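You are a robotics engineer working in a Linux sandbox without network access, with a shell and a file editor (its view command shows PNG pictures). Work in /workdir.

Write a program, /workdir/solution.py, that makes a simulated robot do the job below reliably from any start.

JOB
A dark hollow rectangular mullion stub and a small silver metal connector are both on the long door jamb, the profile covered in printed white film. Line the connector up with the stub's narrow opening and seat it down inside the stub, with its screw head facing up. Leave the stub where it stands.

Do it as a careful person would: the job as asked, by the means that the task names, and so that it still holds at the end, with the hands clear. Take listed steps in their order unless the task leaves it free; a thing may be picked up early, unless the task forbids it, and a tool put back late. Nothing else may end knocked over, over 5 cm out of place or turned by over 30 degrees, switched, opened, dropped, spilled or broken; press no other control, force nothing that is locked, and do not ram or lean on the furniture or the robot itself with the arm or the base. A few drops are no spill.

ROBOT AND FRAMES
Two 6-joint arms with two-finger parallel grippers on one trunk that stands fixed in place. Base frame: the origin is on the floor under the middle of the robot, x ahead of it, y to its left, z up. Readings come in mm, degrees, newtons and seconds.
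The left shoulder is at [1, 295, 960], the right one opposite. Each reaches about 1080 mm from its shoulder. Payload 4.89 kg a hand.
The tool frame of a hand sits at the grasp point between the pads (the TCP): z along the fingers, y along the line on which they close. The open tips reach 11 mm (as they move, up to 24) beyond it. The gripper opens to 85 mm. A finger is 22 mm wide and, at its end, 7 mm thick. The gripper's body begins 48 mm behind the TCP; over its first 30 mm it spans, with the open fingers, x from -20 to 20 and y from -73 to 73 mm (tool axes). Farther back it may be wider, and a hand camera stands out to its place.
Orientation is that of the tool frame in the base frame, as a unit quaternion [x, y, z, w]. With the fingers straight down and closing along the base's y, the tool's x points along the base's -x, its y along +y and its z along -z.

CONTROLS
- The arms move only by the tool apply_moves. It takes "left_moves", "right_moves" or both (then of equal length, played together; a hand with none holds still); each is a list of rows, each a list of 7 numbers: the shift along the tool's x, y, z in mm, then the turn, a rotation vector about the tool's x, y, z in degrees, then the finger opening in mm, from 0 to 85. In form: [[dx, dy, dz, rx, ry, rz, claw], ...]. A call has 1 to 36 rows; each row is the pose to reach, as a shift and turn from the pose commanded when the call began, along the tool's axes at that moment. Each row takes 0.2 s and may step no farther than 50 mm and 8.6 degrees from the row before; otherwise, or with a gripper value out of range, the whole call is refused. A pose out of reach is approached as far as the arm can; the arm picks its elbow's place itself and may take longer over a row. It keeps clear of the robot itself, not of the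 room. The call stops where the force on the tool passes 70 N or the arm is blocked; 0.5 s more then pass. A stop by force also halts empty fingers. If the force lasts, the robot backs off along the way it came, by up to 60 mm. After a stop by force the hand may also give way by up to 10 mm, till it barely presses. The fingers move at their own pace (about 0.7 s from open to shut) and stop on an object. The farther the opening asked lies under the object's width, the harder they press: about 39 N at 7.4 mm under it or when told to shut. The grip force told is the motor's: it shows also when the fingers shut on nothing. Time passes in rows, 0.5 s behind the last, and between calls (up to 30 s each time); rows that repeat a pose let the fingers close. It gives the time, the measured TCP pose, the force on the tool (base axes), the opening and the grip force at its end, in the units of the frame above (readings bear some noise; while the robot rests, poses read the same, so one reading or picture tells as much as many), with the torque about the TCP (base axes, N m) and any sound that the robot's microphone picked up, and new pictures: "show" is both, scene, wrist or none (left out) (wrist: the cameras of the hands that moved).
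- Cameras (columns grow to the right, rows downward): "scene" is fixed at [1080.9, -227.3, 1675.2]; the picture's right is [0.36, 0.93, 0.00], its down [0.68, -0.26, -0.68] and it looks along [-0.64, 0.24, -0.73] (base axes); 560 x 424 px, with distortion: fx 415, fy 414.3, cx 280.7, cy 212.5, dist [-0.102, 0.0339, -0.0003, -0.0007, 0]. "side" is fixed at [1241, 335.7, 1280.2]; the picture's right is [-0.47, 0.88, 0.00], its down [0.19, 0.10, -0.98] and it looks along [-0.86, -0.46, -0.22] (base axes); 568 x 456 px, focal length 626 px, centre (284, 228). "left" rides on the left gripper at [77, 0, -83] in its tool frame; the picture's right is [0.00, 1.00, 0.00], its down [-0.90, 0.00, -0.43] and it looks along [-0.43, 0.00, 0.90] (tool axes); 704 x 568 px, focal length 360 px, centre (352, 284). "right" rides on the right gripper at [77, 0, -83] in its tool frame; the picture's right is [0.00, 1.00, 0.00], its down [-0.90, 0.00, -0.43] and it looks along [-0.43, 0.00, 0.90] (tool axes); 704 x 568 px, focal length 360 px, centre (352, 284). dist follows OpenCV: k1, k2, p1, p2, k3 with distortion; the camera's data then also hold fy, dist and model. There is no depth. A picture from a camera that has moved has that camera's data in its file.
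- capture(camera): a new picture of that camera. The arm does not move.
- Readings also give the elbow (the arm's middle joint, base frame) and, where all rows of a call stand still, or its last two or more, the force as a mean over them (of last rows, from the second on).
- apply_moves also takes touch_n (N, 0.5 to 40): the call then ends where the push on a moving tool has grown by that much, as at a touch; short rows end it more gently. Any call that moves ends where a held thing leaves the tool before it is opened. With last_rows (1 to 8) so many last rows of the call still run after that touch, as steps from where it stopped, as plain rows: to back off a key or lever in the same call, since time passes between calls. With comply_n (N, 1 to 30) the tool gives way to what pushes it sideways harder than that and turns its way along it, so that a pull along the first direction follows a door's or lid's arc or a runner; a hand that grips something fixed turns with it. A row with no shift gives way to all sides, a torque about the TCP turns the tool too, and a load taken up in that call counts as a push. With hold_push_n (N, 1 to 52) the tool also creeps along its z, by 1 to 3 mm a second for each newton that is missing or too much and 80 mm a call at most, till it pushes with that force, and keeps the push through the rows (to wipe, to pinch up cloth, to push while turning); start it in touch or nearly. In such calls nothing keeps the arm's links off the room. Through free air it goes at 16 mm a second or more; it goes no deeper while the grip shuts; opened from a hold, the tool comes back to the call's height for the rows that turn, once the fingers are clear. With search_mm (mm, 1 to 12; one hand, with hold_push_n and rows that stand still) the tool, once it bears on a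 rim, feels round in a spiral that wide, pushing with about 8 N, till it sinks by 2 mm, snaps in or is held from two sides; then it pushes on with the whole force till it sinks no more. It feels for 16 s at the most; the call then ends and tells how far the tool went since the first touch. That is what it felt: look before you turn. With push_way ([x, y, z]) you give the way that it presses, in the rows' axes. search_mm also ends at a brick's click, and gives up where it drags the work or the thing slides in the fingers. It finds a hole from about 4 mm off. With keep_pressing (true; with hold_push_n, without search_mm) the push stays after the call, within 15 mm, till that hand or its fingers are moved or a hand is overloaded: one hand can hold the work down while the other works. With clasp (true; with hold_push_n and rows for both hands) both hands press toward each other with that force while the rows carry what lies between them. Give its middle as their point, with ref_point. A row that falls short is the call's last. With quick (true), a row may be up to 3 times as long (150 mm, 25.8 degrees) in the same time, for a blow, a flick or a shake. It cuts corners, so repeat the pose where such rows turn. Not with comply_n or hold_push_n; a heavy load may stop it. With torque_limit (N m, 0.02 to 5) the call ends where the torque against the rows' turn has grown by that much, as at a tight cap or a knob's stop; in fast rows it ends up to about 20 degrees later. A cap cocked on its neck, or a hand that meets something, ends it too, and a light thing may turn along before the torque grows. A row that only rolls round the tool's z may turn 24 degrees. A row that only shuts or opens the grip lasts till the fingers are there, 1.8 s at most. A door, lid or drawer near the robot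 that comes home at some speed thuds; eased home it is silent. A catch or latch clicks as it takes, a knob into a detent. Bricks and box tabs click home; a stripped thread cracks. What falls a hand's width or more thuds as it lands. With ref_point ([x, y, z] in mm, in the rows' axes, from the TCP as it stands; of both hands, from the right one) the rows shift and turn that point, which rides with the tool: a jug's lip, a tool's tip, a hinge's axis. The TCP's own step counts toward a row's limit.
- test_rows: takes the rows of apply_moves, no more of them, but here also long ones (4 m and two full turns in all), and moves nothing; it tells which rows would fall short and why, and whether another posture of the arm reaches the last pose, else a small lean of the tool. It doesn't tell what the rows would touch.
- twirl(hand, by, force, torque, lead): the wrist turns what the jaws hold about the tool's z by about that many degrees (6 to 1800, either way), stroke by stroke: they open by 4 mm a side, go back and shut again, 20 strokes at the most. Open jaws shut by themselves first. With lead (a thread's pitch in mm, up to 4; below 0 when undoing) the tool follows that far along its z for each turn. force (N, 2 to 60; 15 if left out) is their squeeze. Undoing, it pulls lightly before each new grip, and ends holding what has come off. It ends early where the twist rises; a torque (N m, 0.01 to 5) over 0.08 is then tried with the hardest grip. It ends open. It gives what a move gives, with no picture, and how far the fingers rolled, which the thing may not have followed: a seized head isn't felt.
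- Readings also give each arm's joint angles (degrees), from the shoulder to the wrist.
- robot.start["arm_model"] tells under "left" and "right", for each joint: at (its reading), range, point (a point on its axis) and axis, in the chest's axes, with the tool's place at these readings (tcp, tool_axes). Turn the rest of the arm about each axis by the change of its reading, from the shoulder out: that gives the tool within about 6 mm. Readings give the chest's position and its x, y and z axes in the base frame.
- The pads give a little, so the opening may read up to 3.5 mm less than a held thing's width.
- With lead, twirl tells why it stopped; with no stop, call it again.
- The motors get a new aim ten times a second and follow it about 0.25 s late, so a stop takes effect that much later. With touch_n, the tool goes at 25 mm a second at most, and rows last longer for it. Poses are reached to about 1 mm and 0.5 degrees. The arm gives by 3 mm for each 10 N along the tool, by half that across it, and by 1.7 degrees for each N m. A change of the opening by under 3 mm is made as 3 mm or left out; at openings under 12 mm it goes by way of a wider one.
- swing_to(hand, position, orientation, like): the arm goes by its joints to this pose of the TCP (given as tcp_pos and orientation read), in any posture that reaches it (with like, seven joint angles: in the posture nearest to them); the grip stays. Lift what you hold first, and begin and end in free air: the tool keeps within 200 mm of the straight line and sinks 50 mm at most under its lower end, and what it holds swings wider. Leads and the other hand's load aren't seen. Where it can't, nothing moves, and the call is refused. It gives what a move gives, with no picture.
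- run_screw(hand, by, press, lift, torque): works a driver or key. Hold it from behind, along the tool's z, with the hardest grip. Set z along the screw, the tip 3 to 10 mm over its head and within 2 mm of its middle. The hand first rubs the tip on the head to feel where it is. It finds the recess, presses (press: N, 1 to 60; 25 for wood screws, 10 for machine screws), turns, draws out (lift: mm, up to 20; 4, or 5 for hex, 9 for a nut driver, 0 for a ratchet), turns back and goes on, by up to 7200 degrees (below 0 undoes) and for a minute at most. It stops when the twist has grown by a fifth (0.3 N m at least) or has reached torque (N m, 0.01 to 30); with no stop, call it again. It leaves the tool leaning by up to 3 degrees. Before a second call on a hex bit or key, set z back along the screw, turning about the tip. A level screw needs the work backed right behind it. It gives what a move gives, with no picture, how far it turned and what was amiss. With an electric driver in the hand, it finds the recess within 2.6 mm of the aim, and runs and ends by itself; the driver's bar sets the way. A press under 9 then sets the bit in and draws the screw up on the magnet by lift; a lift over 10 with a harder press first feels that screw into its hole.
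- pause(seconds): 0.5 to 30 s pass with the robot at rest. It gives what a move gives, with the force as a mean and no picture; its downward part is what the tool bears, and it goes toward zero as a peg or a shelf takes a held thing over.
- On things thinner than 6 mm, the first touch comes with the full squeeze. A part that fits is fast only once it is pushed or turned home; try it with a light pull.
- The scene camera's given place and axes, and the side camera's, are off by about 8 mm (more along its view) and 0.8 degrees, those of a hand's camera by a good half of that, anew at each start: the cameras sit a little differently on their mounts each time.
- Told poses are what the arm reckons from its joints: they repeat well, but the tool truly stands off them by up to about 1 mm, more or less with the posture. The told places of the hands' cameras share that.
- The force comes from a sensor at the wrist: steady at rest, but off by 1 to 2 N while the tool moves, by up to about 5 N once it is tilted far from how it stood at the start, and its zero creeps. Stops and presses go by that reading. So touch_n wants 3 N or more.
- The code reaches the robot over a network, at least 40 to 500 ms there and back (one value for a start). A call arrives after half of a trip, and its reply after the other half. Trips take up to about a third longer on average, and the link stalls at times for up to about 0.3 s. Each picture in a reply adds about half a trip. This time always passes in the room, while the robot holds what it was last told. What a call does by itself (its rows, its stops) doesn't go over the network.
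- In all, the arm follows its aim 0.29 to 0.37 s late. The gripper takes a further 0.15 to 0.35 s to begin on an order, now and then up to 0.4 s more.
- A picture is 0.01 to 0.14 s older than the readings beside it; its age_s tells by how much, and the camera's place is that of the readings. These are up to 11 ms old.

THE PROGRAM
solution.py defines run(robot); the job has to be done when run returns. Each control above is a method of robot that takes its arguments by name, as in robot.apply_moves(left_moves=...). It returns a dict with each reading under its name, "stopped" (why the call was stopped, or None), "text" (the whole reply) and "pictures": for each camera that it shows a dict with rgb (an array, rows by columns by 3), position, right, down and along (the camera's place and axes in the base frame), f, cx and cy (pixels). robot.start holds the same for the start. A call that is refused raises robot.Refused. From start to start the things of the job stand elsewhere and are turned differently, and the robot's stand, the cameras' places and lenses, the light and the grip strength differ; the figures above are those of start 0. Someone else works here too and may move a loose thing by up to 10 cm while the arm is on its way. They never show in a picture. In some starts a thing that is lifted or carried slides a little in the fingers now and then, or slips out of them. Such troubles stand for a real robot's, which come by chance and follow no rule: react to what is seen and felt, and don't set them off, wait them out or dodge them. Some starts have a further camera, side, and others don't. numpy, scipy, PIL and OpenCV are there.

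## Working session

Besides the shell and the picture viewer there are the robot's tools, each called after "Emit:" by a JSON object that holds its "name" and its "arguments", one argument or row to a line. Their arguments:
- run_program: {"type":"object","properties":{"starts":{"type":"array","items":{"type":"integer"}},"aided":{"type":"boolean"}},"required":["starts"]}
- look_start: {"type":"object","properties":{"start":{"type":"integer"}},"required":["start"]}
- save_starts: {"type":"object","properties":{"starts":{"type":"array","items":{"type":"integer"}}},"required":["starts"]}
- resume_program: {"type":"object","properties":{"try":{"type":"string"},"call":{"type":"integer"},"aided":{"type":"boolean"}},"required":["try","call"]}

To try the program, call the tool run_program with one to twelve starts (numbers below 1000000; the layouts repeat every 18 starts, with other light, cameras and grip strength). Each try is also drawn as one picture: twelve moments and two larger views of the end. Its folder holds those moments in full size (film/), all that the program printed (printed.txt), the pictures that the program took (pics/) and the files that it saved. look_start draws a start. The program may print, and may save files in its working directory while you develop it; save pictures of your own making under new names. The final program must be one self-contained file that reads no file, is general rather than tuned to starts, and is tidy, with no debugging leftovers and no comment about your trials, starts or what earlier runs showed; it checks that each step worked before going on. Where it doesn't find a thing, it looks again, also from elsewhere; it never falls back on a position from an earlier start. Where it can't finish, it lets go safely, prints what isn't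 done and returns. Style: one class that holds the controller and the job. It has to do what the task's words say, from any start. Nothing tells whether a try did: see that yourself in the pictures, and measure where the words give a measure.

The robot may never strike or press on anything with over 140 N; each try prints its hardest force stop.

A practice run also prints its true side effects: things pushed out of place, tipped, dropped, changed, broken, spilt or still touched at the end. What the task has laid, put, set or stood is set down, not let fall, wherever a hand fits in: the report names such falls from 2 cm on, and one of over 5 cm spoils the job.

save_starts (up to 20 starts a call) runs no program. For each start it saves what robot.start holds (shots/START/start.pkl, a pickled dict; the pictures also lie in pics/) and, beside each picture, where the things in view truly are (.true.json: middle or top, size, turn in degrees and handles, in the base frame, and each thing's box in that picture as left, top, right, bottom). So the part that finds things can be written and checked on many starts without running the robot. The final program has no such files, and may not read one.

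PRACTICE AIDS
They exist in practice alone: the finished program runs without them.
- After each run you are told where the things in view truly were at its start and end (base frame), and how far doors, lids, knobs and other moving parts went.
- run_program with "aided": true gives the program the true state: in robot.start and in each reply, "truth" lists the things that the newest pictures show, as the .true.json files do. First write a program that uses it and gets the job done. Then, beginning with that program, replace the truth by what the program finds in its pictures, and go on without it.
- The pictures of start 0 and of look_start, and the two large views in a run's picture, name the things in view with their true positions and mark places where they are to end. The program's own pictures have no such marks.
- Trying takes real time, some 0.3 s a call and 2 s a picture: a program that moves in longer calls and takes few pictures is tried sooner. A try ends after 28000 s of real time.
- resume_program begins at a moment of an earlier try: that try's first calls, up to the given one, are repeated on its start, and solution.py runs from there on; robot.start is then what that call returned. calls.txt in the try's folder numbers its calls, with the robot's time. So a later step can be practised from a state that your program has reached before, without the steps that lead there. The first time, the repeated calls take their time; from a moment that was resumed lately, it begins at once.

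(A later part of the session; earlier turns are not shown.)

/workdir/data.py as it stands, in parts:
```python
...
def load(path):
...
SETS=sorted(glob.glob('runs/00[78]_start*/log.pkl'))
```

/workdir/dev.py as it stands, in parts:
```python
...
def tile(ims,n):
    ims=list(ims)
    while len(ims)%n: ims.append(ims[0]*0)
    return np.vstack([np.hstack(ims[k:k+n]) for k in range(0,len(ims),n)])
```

View /workdir/v/a.png

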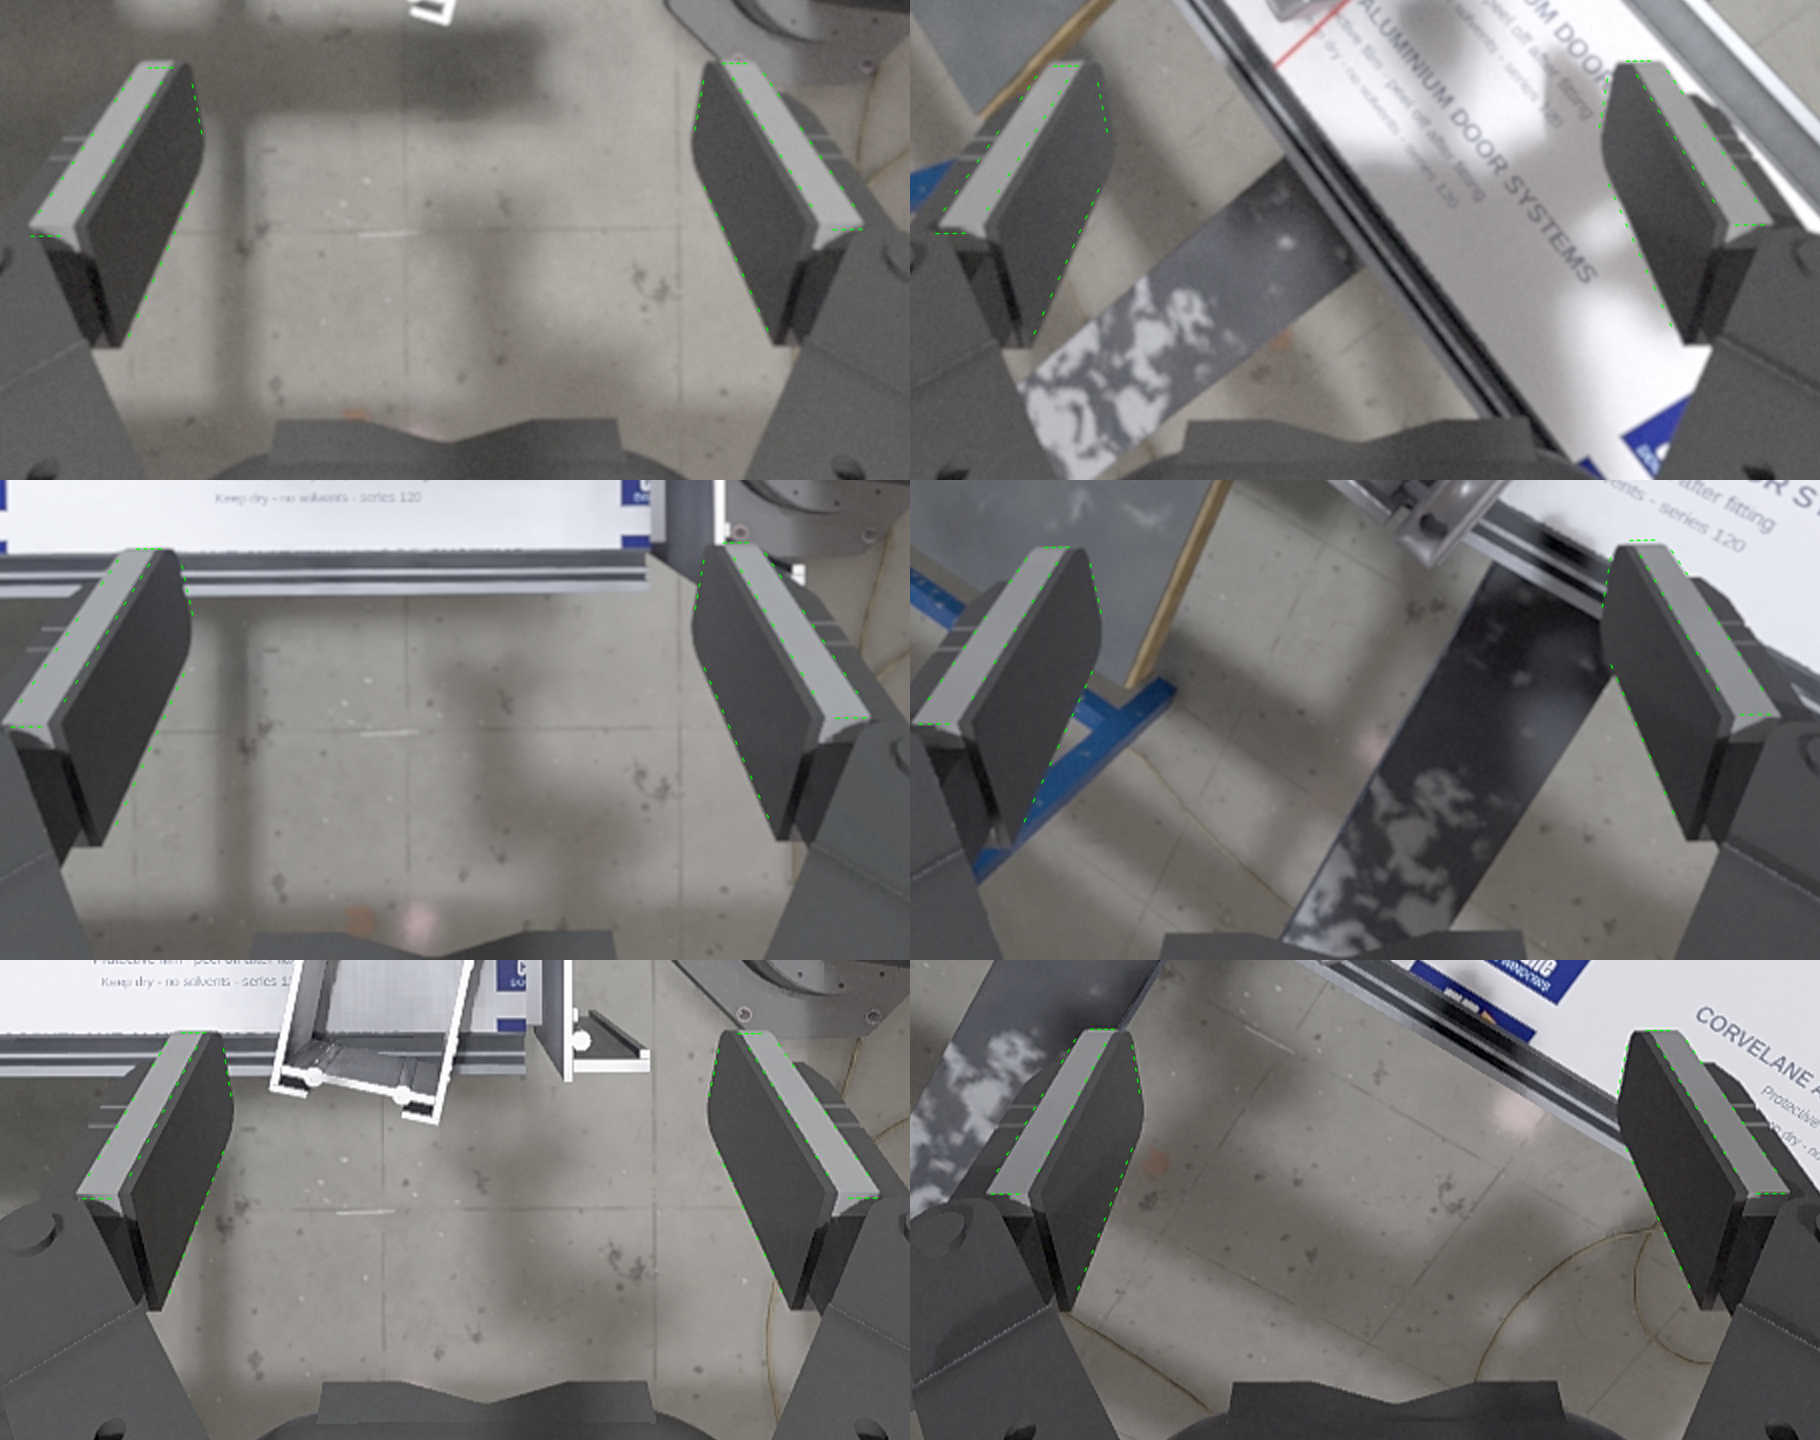

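```bash
cd /workdir; ls; ls runs; cat vis.py; cat kin.py; cat data.py; cat dev.py
```

```text
base.py
cal1.pkl
cal1.py
cal2.pkl
cal2.py
cal3.pkl
cal3.py
data.py
dev.py
kin.py
pics
runs
shots
show.py
show2.py
solution.py
start0
v
vis.py
002_start4
003_start4
004_start4
005_start10
005_start12
005_start4
006_start0
006_start1
006_start2
006_start3
006_start4
006_start5
006_start6
006_start7
006_start8
007_start1
007_start11
007_start12
007_start2
007_start5
007_start9
008_start0
008_start10
008_start13
008_start14
008_start15
008_start16
008_start17
008_start22
008_start3
008_start6
008_start7
008_start8
from types import SimpleNamespace
import cv2, numpy as np
from scipy.spatial.transform import Rotation as Rot

def line(a, b, bright=(0, 0, 0), n=8):
    a, b = np.array(a, float), np.array(b, float)
    s = (np.arange(n) + 0.5)[:, None] / n
    return np.hstack([a + s * (b - a), np.tile((b - a) / np.linalg.norm(b - a), (n, 1)), np.tile(bright, (n, 1))])

def arc(centre, r, start=0, end=360, bright=0, n=8):
    a = np.radians(start + (end - start) * (np.arange(n) + 0.5) / n)
    out = np.stack([np.cos(a), np.sin(a), 0 * a], 1)
    return np.hstack([centre + r * out, np.cross([0, 0, 1], out), bright * out])

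def mirror(rows, axis):
    flip = np.tile(np.where(np.arange(3) == axis, -1, 1), rows.shape[1] // 3)
    return np.vstack([rows, rows * flip])

def shape(edges, boxes):
    b = np.asarray(boxes, float).reshape(-1, 2, 3)
    return SimpleNamespace(p=edges[:, :3], t=edges[:, 3:6], bright=edges[:, 6:], lo=b.min(1), hi=b.max(1))

SD = dict(yo=27, yi=24.4, x0=-53.8, x1=-51.9, x2=-47.8, x3=-45.5, pl=-46.8, pr=48.9, py=14, r=3, x4=50.7, x5=53, x6=54.3, x7=59.4, x8=62.2, rib0=10, rib1=12, lip=15, h=45)
def stub_shape(d=SD):
    d = SimpleNamespace(**d); h = d.h
    X, Y = np.array([1, 0, 0]), np.array([0, 1, 0])
    def along(y, a, b, br, n, z=h): return line((a, y, z), (b, y, z), br * Y, n)
    def across(x, a, b, br, n, z=h): return line((x, a, z), (x, b, z), br * X, n)
    e = [along(d.yo, d.x0, d.x6, -1, 26), along(d.yi, d.x3, d.x4, 1, 24),
         across(d.x3, 0, 10, -1, 3), across(d.x3, 18, 24, -1, 2), across(d.x2, 0, 10, 1, 3), across(d.x2, 18, 24, 1, 2),
         across(d.x4, 0, 10, 1, 3), across(d.x4, 18, 24, 1, 2), across(d.x5, 0, 9, -1, 2), across(d.x5, 13, 24, -1, 3),
         across(d.x7, 0, 9, 1, 2), across(d.x7, 13, 27, 1, 4), across(d.x8, 0, 27, -1, 7),
         across(d.x0, 15, 27, 1, 3), across(d.x1, 15, 24, -1, 2),
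         along(d.rib0, 54, 58.5, 1, 1), along(d.rib1, 54, 58.5, -1, 1),
         arc((d.pl, d.py, h), d.r, -55, 55, -1, 2), arc((d.pr, d.py, h), d.r, 80, 280, -1, 4),
         along(d.yo, d.x0, d.x6, 1, 10, 0), along(d.yi, d.x3, d.x4, -1, 10, 0),
         across(d.x8, 0, 27, 1, 3, 0), across(d.x3, 0, 10, 1, 1, 0), across(d.x4, 0, 10, -1, 1, 0)]
    b = np.array([[d.x0, d.yi, 0, d.x6, d.yo, h], [d.x2, -1, 0, d.x3, d.yo, h], [d.x4, -1, 0, d.x5, d.yo, h],
                  [d.x7, -1, 0, d.x8, d.yo, h], [d.x0, d.lip, 0, d.x1, d.yo, h]])
    return shape(mirror(np.vstack(e), 1), mirror(b, 1))

CD = dict(xo=31, xi=19.3, yo=21, zt=30, xto=30, xti=20.5, yto=20, hx=25, hy=11.5, hr=3.5, cx=14.5, cyi=16.5, cyo=21, cz=27, mx=11, my=14.5, mz=18, sr=5, sz=30, zb=0, zs=28.5)
def conn_shape(d=CD):
    d = SimpleNamespace(**d); t = d.zt
    e = [line((d.xto, 0, t), (d.xto, 19, t), n=6), line((d.xti, 0, t), (d.xti, 19, t), n=6), line((21, d.yto, t), (29, d.yto, t), n=3),
         arc((d.hx, d.hy, t), d.hr, bright=1, n=6), arc((0, 0, d.sz), d.sr, 0, 90, n=3),
         line((0, d.cyi, d.cz), (14, d.cyi, d.cz), n=4), line((0, d.cyo, d.cz), (14, d.cyo, d.cz), n=4), line((d.cx, 17, d.cz), (d.cx, 20.5, d.cz), n=1),
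         line((d.mx, 0, d.mz), (d.mx, 14, d.mz), n=4), line((0, d.my, d.mz), (10.5, d.my, d.mz), n=3),
         line((d.xo, 0, d.zb), (d.xo, 19, d.zb), n=5), line((21, d.yo, d.zb), (29, d.yo, d.zb), n=2),
         line((d.xo - .5, d.yo - .5, 2), (d.xo - .5, d.yo - .5, 28), n=5), line((d.xi + .5, d.yo - .5, 2), (d.xi + .5, d.yo - .5, 28), n=3)]
    b = np.array([[d.xi + .8, -1, 0, d.xo - .8, d.yo - .8, t], [-1, d.cyi, 6, d.cx, d.cyo, d.cz], [-1, -1, 6, d.mx, d.my, d.mz]])
    return shape(mirror(mirror(np.vstack(e), 0), 1), mirror(mirror(b, 0), 1))

def tip_z(w):
    return np.sqrt(57.5 ** 2 - (w / 2 - 5.5) ** 2) - 33

FD = dict(yr=1.3, yo=7, yf=0, t=0, tc=-1.5, root=-37.5)
def finger_shape(w, d=FD):
    d = SimpleNamespace(**d); y, z = w / 2, tip_z(w)
    e = [line((11, y + d.yr, z - 35), (11, y + d.yr, z - 6), (0, 1, 0), n=10), line((11, y + d.yo, z - 35), (11, y + d.yo, z - 18), (0, -1, 0), n=6),
         line((11, y + d.yo, z - 13), (11, y + d.yo, z - 5), n=3),
         line((-11, y + d.yf, z - 35), (-11, y + d.yf, z - 6), n=10), line((-6, y + d.yf, z + d.t), (6, y + d.yf, z + d.t), n=5),
         line((11, y + 2, z + d.root), (11, y + 6, z + d.root), (0, 0, 1), n=4), line((10, y + 1.5, z + d.tc), (10, y + 6, z + d.tc), n=4)]
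    return shape(mirror(np.vstack(e), 1), np.zeros((0, 6)))

def make_view(pic, rec=None, hand=None):
    img = cv2.GaussianBlur(np.sqrt(pic['rgb'].astype(np.float32) + 8), (0, 0), 0.8)
    u, _, vt = np.linalg.svd(np.array([pic['right'], pic['down'], pic['along']], float))
    v = SimpleNamespace(img=img, rgb=pic['rgb'], pos=np.array(pic['position'], float), R=u @ vt, f=pic['f'], c=np.array([pic['cx'], pic['cy']]))
    if rec is not None:
        v.tp = np.array(rec[hand + '_tcp_pos']); v.tR = Rot.from_quat(rec[hand + '_orientation']).as_matrix(); v.w = rec[hand + '_gripper_width']
    return v

def rotv(r): return cv2.Rodrigues(np.radians(np.asarray(r, float)))[0]

def camera(v, fix):
    return v.pos + fix[:3] @ v.R, rotv(fix[3:]) @ v.R

def project(v, cam, X):
    c = (X - cam[0]) @ cam[1].T
    return v.f * c[..., :2] / np.maximum(c[..., 2:], 1) + v.c

def hidden(eye, P, lo, hi, slack=0.4):
    d = (P - eye)[:, None]
    d = np.where(np.abs(d) < 1e-6, 1e-6, d)
    a, b = (lo + slack - eye) / d, (hi - slack - eye) / d
    near, far = np.minimum(a, b).max(2), np.maximum(a, b).min(2)
    return ((near < far) & (near < 1) & (far > 0)).any(1)

def hand_boxes(w):
    y, z = w / 2, tip_z(w)
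    b = mirror(np.array([[-12, y - 1, z - 38, 12, y + 8, z + 1], [-10, y, z - 40, 10, y + 16, z - 6], [-20, y - 6, z - 70, 20, y + 33, z - 38], [-36, -1, -140, 36, 60, -62]]), 1).reshape(-1, 2, 3)
    return b.min(1), b.max(1)

def seen(v, cam, sh, R, t, own_hand=True):
    P = sh.p @ R.T + t
    ok = ~hidden((cam[0] - t) @ R, sh.p, sh.lo, sh.hi)
    if own_hand and hasattr(v, 'tp'):
        ok &= ~hidden((cam[0] - v.tp) @ v.tR, (P - v.tp) @ v.tR, *hand_boxes(v.w))
    q = project(v, cam, P)
    tang = project(v, cam, P + sh.t @ R.T) - q
    L = np.linalg.norm(tang, axis=1)
    scale = v.f / np.linalg.norm(P - cam[0], axis=1)
    ok &= (L > 0.25 * scale) & (q > 4).all(1) & (q < np.array(v.img.shape[1::-1]) - 5).all(1)
    tang /= np.maximum(L, 1e-9)[:, None]
    nrm = tang[:, ::-1] * [-1, 1]
    sign = np.sign(((project(v, cam, P + sh.bright @ R.T) - q) * nrm).sum(1))
    i = np.flatnonzero(ok)
    return i, q[i], tang[i], nrm[i], sign[i]

def match(v, q, tang, nrm, sign, sigma):
    r = int(np.ceil(2.5 * sigma)) + 1
    s = np.arange(-r - 1, r + 1) + 0.5
    g = q[:, None, None] + s[None, None, :, None] * nrm[:, None, None] + np.array([-1.5, 0, 1.5])[None, :, None, None] * tang[:, None, None]
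    g = g.reshape(len(q), -1, 2).astype(np.float32)
    I = cv2.remap(v.img, g[..., 0], g[..., 1], cv2.INTER_LINEAR, borderMode=cv2.BORDER_REPLICATE).reshape(len(q), 3, len(s), 3)
    dn = np.diff(I.mean(1), axis=1)
    dt = (I[:, 2] - I[:, 0]) / 3; dt = (dt[:, 1:] + dt[:, :-1]) / 2
    m = np.sqrt((dn ** 2).mean(2))
    good = np.clip((m ** 2 - 3 * (dt ** 2).mean(2)) / (m ** 2 + 0.15 ** 2), 0, 1)
    good *= sign[:, None] * dn.sum(2) >= 0
    a, b, c = m[:, :-2], m[:, 1:-1], m[:, 2:]
    peak = (b >= a) & (b > c)
    off = np.arange(-r + 1, r) + np.where(peak, 0.5 * (a - c) / np.minimum(a - 2 * b + c, -1e-9), 0)
    score = peak * good[:, 1:-1] * np.exp(-0.5 * (off / sigma) ** 2)
    k = score.argmax(1); j = np.arange(len(q))
    return off[j, k], score[j, k]

def fit(items, x0, prior, sigmas=(5, 4, 3, 2, 1.5, 1, 1), centre=None):
    """items(x) -> list of (view, cam, shape, R, t, own_hand)"""
    x = np.array(x0, float); centre = x.copy() if centre is None else centre; prior = np.asarray(prior, float)
    free = np.flatnonzero(prior > 0)
    for sg in sigmas:
        obs = []; Q = []
        for v, cam, sh, R, t, oh in items(x):
            i, q, tang, nrm, sign = seen(v, cam, sh, R, t, oh)
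            if not len(i): obs.append((i, nrm, np.zeros(0), np.zeros(0))); Q.append((0, 0)); continue
            off, sc = match(v, q, tang, nrm, sign, sg)
            obs.append((i, nrm, (q * nrm).sum(1) + off, sc)); Q.append((sc.mean(), len(i)))
        def res(x):
            return np.concatenate([(project(v, cam, sh.p[i] @ R.T + t) * n).sum(1) - d for (v, cam, sh, R, t, _), (i, n, d, _) in zip(items(x), obs)])
        w = np.concatenate([o[3] for o in obs]); r = res(x)
        J = np.stack([(res(x + 0.01 * np.eye(len(x))[k]) - r) / 0.01 for k in free], 1)
        dx = np.zeros(len(free))
        for _ in range(4):
            e = r + J @ dx
            ww = w / (1 + (e / (0.7 * sg)) ** 2) / sg ** 2
            H = J.T @ (J * ww[:, None]) + np.diag(prior[free] ** -2)
            dx = -np.linalg.solve(H, J.T @ (ww * r) + (x - centre)[free] / prior[free] ** 2)
        x[free] += dx
    return x, Q, H

def yawR(a):
    return rotv([0, 0, a])

def draw(v, cam, sh, R, t, oh=True, im=None, k=3, col=None):
    if im is None: im = cv2.resize(v.rgb[:, :, ::-1].copy(), None, fx=k, fy=k, interpolation=cv2.INTER_CUBIC)
    i, q, tang, nrm, sign = seen(v, cam, sh, R, t, oh)
    if len(i):
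        off, sc = match(v, q, tang, nrm, sign, 1.)
        for a, b, s in zip(q, tang, sc):
            p0, p1 = ((a + .5 - b) * k - .5) * 16, ((a + .5 + b) * k - .5) * 16
            cv2.line(im, tuple(p0.astype(int)), tuple(p1.astype(int)), col or (0, int(255 * s), int(255 * (1 - s))), 1, cv2.LINE_AA, 4)
    return im
import numpy as np
from scipy.spatial.transform import Rotation as Rot
def axes(pose):
    pose=np.asarray(pose,float)
    e=np.stack([pose[...,3],180-pose[...,4],pose[...,5]],-1)
    return Rot.from_euler('ZYX',e.reshape(-1,3),degrees=True).as_matrix().reshape(pose.shape[:-1]+(3,3))
def arm(hand,pose):
    pose=np.asarray(pose,float); s=1 if hand=='right' else -1
    R=axes(pose); z=R[...,2]
    W=pose[...,:3]-242*z-np.array([60,-420*s,960])
    r=np.hypot(W[...,0],W[...,1]); hd=np.arctan2(W[...,1],W[...,0])-s*np.arcsin(134/r)
    n=np.stack([-np.sin(hd),np.cos(hd),0*hd],-1)
    a=np.cross(z,n); a/=np.linalg.norm(a,axis=-1,keepdims=True)
    w1=W-100*a-s*134*n
    d=np.linalg.norm(w1,axis=-1)
    x=-R[...,0]
    q7=np.degrees(np.arctan2((np.cross(a,x)*z).sum(-1),(a*x).sum(-1)))
    return d,q7,np.degrees(hd)
import pickle,glob,re
from vis import *
def load(path):
    L=pickle.load(open(path,'rb')); th={}
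    for l in L:
        for t in l[2].get('truth',[]): th[t['name']]=t
    V=[]
    for tag,h,rec in L[1:]:
        v=make_view(rec['pictures'][h],rec,h); v.tag=tag; V.append(v)
    b=th['short mullion stub bore']; c=th['mullion connector']
    return V,np.array([*b['top'][:2],b['yaw']]),np.array([*c['centre'][:2],c['yaw']]),th
SETS=sorted(glob.glob('runs/00[78]_start*/log.pkl'))
import pickle,cv2,numpy as np,json,glob
def camR(p): return np.array([p['right'],p['down'],p['along']],float)
def proj(p,X):
    c=(np.asarray(X,float)-p['position'])@camR(p).T
    return np.stack([p['f']*c[...,0]/c[...,2]+p['cx'],p['f']*c[...,1]/c[...,2]+p['cy']],-1)
def rect(p,c,yaw,z,hx,hy,s):
    u=np.arange(-hx,hx,1/s); v=np.arange(-hy,hy,1/s)
    U,V=np.meshgrid(u,v); a=np.radians(yaw)
    X=np.stack([c[0]+U*np.cos(a)+V*np.sin(a),c[1]+U*np.sin(a)-V*np.cos(a),np.full_like(U,z)],-1)
    q=proj(p,X).astype(np.float32)
    return cv2.remap(p['rgb'][:,:,::-1].copy(),q[...,0],q[...,1],cv2.INTER_CUBIC)
def grid(im,hx,hy,s,step=10):
    im=im.copy()
    for x in range(-int(hx)//step*step,int(hx)+1,step):
        X=int((x+hx)*s); cv2.line(im,(X,0),(X,8),(0,255,255),1); cv2.putText(im,str(x),(X-8,20),0,0.35,(0,255,255),1)
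        for y in range(-int(hy)//step*step,int(hy)+1,step):
            cv2.circle(im,(X,int((y+hy)*s)),1,(0,0,255),-1)
    for y in range(-int(hy)//step*step,int(hy)+1,step):
        Y=int((y+hy)*s); cv2.putText(im,str(-y),(2,Y+4),0,0.35,(0,255,255),1)
    return im
def tile(ims,n):
    ims=list(ims)
    while len(ims)%n: ims.append(ims[0]*0)
    return np.vstack([np.hstack(ims[k:k+n]) for k in range(0,len(ims),n)])
```

```bash
cd /workdir; cat base.py; cat solution.py; cat cal3.py
```

```text
import pickle
import numpy as np
from scipy.spatial.transform import Rotation as Rot

CAM = np.array([77., 0, -83])
CAMZ = np.array([-0.43, 0, 0.9028])

def tool_rot(yaw, pitch=0.):
    return (Rot.from_euler('z', yaw, degrees=True) * Rot.from_euler('y', 180 - pitch, degrees=True)).as_matrix()

class X:
    def __init__(s, robot):
        s.r = robot; s.last = dict(robot.start); s.log = []; s.truth = {}
        s.upd(robot.start)
    def upd(s, c):
        s.last.update(c)
        for t in c.get('truth', []) or []: s.truth[t['name']] = t
    def pose(s, h):
        return np.array(s.last[h + '_tcp_pos']), Rot.from_quat(s.last[h + '_orientation']).as_matrix()
    def rep(s, h, tag=''):
        print(tag, s.last['time_s'], s.last[h + '_tcp_pos'], s.last['stopped'], 'F', s.last[h + '_wrist_force'], s.last[h + '_ft_torque'], 'w', s.last[h + '_gripper_width'], s.last[h + '_grasp_force'])
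    def move(s, h, p, R, w=85, step=35, tag='', **kw):
        for _ in range(4):
            p0, R0 = s.pose(h)
            d = R0.T @ (np.array(p) - p0); rv = Rot.from_matrix(R0.T @ R).as_rotvec(degrees=True)
            n = int(max(1, np.ceil(np.linalg.norm(d) / step), np.ceil(np.linalg.norm(rv) / 7)))
            rows = [[*(d * k / n), *(rv * k / n), w] for k in range(1, n + 1)]
            s.upd(s.r.apply_moves(**{h + '_moves': [[float(v) for v in r] for r in rows[:36]]}, show='none', **kw))
            if n <= 36 or s.last['stopped']: break
        if tag: s.rep(h, tag)
    def grip(s, h, w, n=3):
        s.upd(s.r.apply_moves(**{h + '_moves': [[0, 0, 0, 0, 0, 0, w]] * n}, show='none')); s.rep(h, 'grip %s' % w)
    def snap(s, h, tag):
        s.upd(s.r.capture(camera=h))
        s.log.append((tag, h, dict(s.last)))
    def look(s, h, target, dist, yaw, pitch, tag, w=85):
        R = tool_rot(yaw, pitch)
        p = np.array(target) - R @ CAMZ * dist - R @ CAM
        s.move(h, p, R, w); s.snap(h, tag)
    def save(s):
        pickle.dump(s.log, open('log.pkl', 'wb'))
import pickle
import numpy as np
from scipy.spatial.transform import Rotation as Rot

CAM = np.array([77., 0, -83])
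CAMZ = np.array([-0.43, 0, 0.9028])

def tool_rot(yaw, pitch=0.):
    return (Rot.from_euler('z', yaw, degrees=True) * Rot.from_euler('y', 180 - pitch, degrees=True)).as_matrix()

class X:
    def __init__(s, robot):
        s.r = robot; s.last = dict(robot.start); s.log = []; s.truth = {}
        s.upd(robot.start)
    def upd(s, c):
        s.last.update(c)
        for t in c.get('truth', []) or []: s.truth[t['name']] = t
    def pose(s, h):
        return np.array(s.last[h + '_tcp_pos']), Rot.from_quat(s.last[h + '_orientation']).as_matrix()
    def rep(s, h, tag=''):
        print(tag, s.last['time_s'], s.last[h + '_tcp_pos'], s.last['stopped'], 'F', s.last[h + '_wrist_force'], s.last[h + '_ft_torque'], 'w', s.last[h + '_gripper_width'], s.last[h + '_grasp_force'])
    def move(s, h, p, R, w=85, step=35, tag='', **kw):
        for _ in range(4):
            p0, R0 = s.pose(h)
            d = R0.T @ (np.array(p) - p0); rv = Rot.from_matrix(R0.T @ R).as_rotvec(degrees=True)
            n = int(max(1, np.ceil(np.linalg.norm(d) / step), np.ceil(np.linalg.norm(rv) / 7)))
            rows = [[*(d * k / n), *(rv * k / n), w] for k in range(1, n + 1)]
            s.upd(s.r.apply_moves(**{h + '_moves': [[float(v) for v in r] for r in rows[:36]]}, show='none', **kw))
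            if n <= 36 or s.last['stopped']: break
        if tag: s.rep(h, tag)
    def grip(s, h, w, n=3):
        s.upd(s.r.apply_moves(**{h + '_moves': [[0, 0, 0, 0, 0, 0, w]] * n}, show='none')); s.rep(h, 'grip %s' % w)
    def snap(s, h, tag):
        s.upd(s.r.capture(camera=h))
        s.log.append((tag, h, dict(s.last)))
    def look(s, h, target, dist, yaw, pitch, tag, w=85):
        R = tool_rot(yaw, pitch)
        p = np.array(target) - R @ CAMZ * dist - R @ CAM
        s.move(h, p, R, w); s.snap(h, tag)
    def save(s):
        pickle.dump(s.log, open('log.pkl', 'wb'))
import numpy as np
from scipy.spatial.transform import Rotation as Rot
def axes(pose):
    pose=np.asarray(pose,float)
    e=np.stack([pose[...,3],180-pose[...,4],pose[...,5]],-1)
    return Rot.from_euler('ZYX',e.reshape(-1,3),degrees=True).as_matrix().reshape(pose.shape[:-1]+(3,3))
def arm(hand,pose):
    pose=np.asarray(pose,float); s=1 if hand=='right' else -1
    R=axes(pose); z=R[...,2]
    W=pose[...,:3]-242*z-np.array([60,-420*s,960])
    r=np.hypot(W[...,0],W[...,1]); hd=np.arctan2(W[...,1],W[...,0])-s*np.arcsin(134/r)
    n=np.stack([-np.sin(hd),np.cos(hd),0*hd],-1)
    a=np.cross(z,n); a/=np.linalg.norm(a,axis=-1,keepdims=True)
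    w1=W-100*a-s*134*n
    d=np.linalg.norm(w1,axis=-1)
    x=-R[...,0]
    q7=np.degrees(np.arctan2((np.cross(a,x)*z).sum(-1),(a*x).sum(-1)))
    return d,q7,np.degrees(hd)
def run(robot):
    x = X(robot)
    rng = np.random.default_rng(int(abs(robot.start['left_tcp_pos'][0] * 10 + robot.start['pictures']['scene']['rgb'].sum())))
    h = 'left' if rng.random() < 0.5 else 'right'
    o = 'left' if h == 'right' else 'right'
    s = 1 if h == 'right' else -1
    x.move(o, [330, 400 * s, 1280], tool_rot(0))
    cur = [np.array([*x.last[h + '_tcp_pos'], 0, 0, 0.])]
    def go(pose, w=85):
        pose = np.array(pose, float)
        d = pose - cur[0]
        n = int(max(1, np.ceil(np.linalg.norm(d[:3]) / 30), np.ceil(np.linalg.norm(d[3:]) / 5.5)))
        path = cur[0] + d * np.arange(1, n + 1)[:, None] / n
        for q in path[:-1]:
            while arm(h, q)[0] > 808:
                v = np.array([60, -420 * s]) - q[:2]; q[:2] += v / np.linalg.norm(v)
        for k in range(0, n, 16):
            p0, R0 = x.pose(h)
            rows = [[*(R0.T @ (q[:3] - p0)), *Rot.from_matrix(R0.T @ axes(q)).as_rotvec(degrees=True), w] for q in path[k:k + 16]]
            x.upd(robot.apply_moves(**{h + '_moves': [[float(v) for v in r] for r in rows]}, show='none'))
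            e = np.linalg.norm(x.pose(h)[0] - path[k:k + 16][-1][:3])
            if e > 2.5 or x.last['stopped']: print('short', path[k:k + 16][-1].round(), e, x.last['stopped'], arm(h, path[k:k + 16][-1]), x.last['text'][:600])
        cur[0] = pose
    try:
        for cx, roll in ((590, 0), (790, 0), (890, 18)):
            pose = np.array([0, 0, 0, -90 * s, -25.5, roll * -s], float)
            if axes(pose)[0, 2] < -0.01: pose[5] *= -1
            pose[:3] = np.array([cx, 0, 1235]) - axes(pose) @ CAM
            go(pose); x.snap(h, 'survey')
        def views(tg, n, tag):
            done = 0
            for _ in range(20000):
                pose = np.array([0, 0, 0, rng.uniform(-170, 170), rng.uniform(-45, 15), rng.uniform(-25, 25) * (rng.random() < .5)])
                R = axes(pose)
                if (R @ CAMZ)[2] > -np.cos(np.radians(38)): continue
                pose[:3] = np.array(tg) + np.append(rng.normal(0, 12, 2), 0) - R @ (CAM + CAMZ * rng.uniform(145, 200))
                d, q7, hd = arm(h, pose)
                if d > 808 or abs(q7) > 165 or abs(pose[3] - hd) > 170 or pose[2] - 45 * abs(R[2, 1]) < 1052: continue
                go(pose); x.snap(h, tag); done += 1
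                if done == n: break
        views([*x.truth['mullion connector']['centre'][:2], 1000], 4, 'conn')
        views([*x.truth['short mullion stub']['centre'][:2], 1020], 4, 'stub')
    except robot.Refused as e:
        print('refused', e)
    x.log.insert(0, ('start', h, robot.start))
    x.save()
from data import *
X,sd,cd,_=pickle.load(open('cal2.pkl','rb'))
D=[load(p) for p in SETS]; fd=dict(FD)
S,C=stub_shape(sd),conn_shape(cd)
def mk(V,F,x,use=(1,1,1)):
    out=[]
    for v in V:
        cam=camera(v,x[:6])
        if use[0] and (v.tag=='stub' or v is V[0]): out.append((v,cam,S,yawR(x[9]),x[6:9],True))
        if use[1] and v.tag=='conn': out.append((v,cam,C,yawR(x[12]),np.array([x[10],x[11],x[8]]),True))
        if use[2]: out.append((v,cam,F,v.tR,v.tp,False))
    return out
Y={p:X[p].copy() for p in SETS}
for it in range(4):
    F=finger_shape(85.2,fd)
    for p,(V,*_) in zip(SETS,D):
        Y[p],Q,H=fit(lambda x:mk(V,F,x,(0,0,1)),Y[p],[3,3,3,.01,.01,.01]+[0]*7,sigmas=(6,5,4,3,2,1.5,1,1) if it==0 else (2,1,1))
    keys=list(fd)
    def items(y):
        sh=finger_shape(85.2,dict(zip(keys,y)))
        return [i for p,(V,*_) in zip(SETS,D) for i in mk(V,sh,Y[p],(0,0,1))]
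    y,Q,H=fit(items,[fd[k] for k in keys],[1.5]*len(keys),sigmas=(3,2,1.5,1,1))
    fd.update(zip(keys,map(float,y.round(2))))
    dd=np.array([Y[p][:3]-X[p][:3] for p in SETS])
    print(fd,np.mean([q[0] for q in Q]).round(3),dd.mean(0).round(2),dd.std(0).round(2))
print(dd.round(1).T)
F=finger_shape(85.2,fd)
for p,(V,st,co,th) in zip(SETS,D):
    x,Q,H=fit(lambda x:mk(V,F,x),Y[p],[10,10,10,1,1,1,10,10,5,10,5,5,5],sigmas=(3,2,1.5,1,1))
    Y[p]=x
    print(p[5:17],x[:6].round(2),(x[6:10]-[st[0],st[1],975,st[2]]).round(1),(x[10:]-co).round(1),np.mean([q[0] for q in Q]).round(2))
pickle.dump((Y,sd,cd,fd),open('cal3.pkl','wb'))
```

View /workdir/start0/pics/000_scene.png

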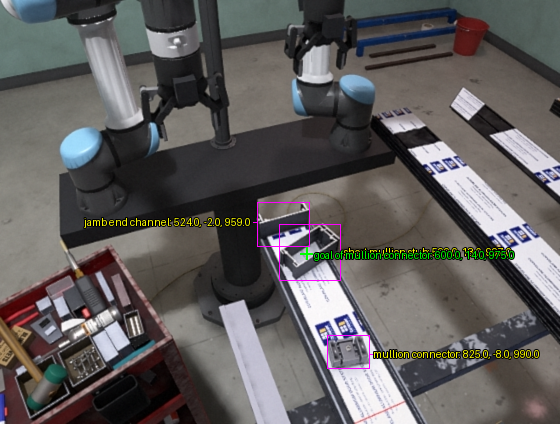

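```bash
cd /workdir; cat > show3.py <<'E'
from data import *
from dev import tile
ims=[]
for p in SETS[:3]:
    V,st,co,th=load(p)
    ims+= [v.rgb[:,:,::-1] for v in V[:3]]
    print(p,st,co)
cv2.imwrite('v/a.png',cv2.resize(tile(ims,3),None,fx=.8,fy=.8,interpolation=cv2.INTER_AREA))
print(th)
E
python show3.py
```

```text
runs/007_start1/log.pkl [650. -30. 180.] [991.   3.  43.]
runs/007_start11/log.pkl [588.  38.  47.] [ 975.   47. -146.]
runs/007_start12/log.pkl [544.  23. -91.] [759. -12. -84.]
{'mullion connector': {'name': 'mullion connector', 'centre': [759.0, -12.0, 990.0], 'size': [62.0, 42.0, 30.0], 'yaw': -84.0, 'tilt': 0, 'foot_top_z': [975.0, 1005.0]}, 'short mullion stub bore': {'name': 'short mullion stub bore', 'top': [544.0, 23.0, 975.0], 'size': [94.0, 48.0], 'yaw': -91.0}, 'short mullion stub': {'name': 'short mullion stub', 'centre': [544.0, 19.0, 997.0], 'size': [116.0, 54.0, 45.0], 'yaw': -91.0, 'tilt': 0, 'foot_top_z': [975.0, 1020.0]}, 'jamb end channel': {'name': 'jamb end channel', 'centre': [524.0, -2.0, 959.0], 'moves': 'slides', 'axis': [-1.0, 0.0, 0.0], 'now': 7.0, 'shut_open': [0.0, 20.0]}, 'first connector near cheek': {'name': 'first connector near cheek', 'centre': [741.0, -14.0, 992.0], 'moves': 'slides', 'axis': [0.99, 0.11, 0.0], 'now': 3.2, 'shut_open': [0.0, 3.0]}, 'first connector screw': {'name': 'first connector screw', 'centre': [759.0, -12.0, 1004.0], 'moves': 'turns', 'axis': [0.0, 0.0, 1.0], 'pivot': [759.0, -12.0, 1005.0], 'now': 1800.0, 'shut_open': [0.0, 1800.0]}, 'first connector far cheek': {'name': 'first connector far cheek', 'centre': [777.0, -10.0, 992.0], 'moves': 'slides', 'axis': [-0.99, -0.11, 0.0], 'now': 3.2, 'shut_open': [0.0, 3.0]}, 'white wedge': {'name': 'white wedge', 'centre': [890.0, -250.0, 935.0], 'size':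 [40.0, 18.0, 10.0], 'yaw': -90.0, 'tilt': 0, 'foot_top_z': [930.0, 940.0]}, 'front jamb screw': {'name': 'front jamb screw', 'centre': [1200.0, 0.0, 964.0], 'size': [9.0, 9.0, 28.0], 'yaw': -90.0, 'tilt': 0, 'foot_top_z': [950.0, 979.0]}, 'door jamb profile': {'name': 'door jamb profile', 'centre': [1316.0, 0.0, 952.0], 'size': [126.0, 1600.0, 45.0], 'yaw': -90.0, 'tilt': 0, 'foot_top_z': [930.0, 975.0]}}
```

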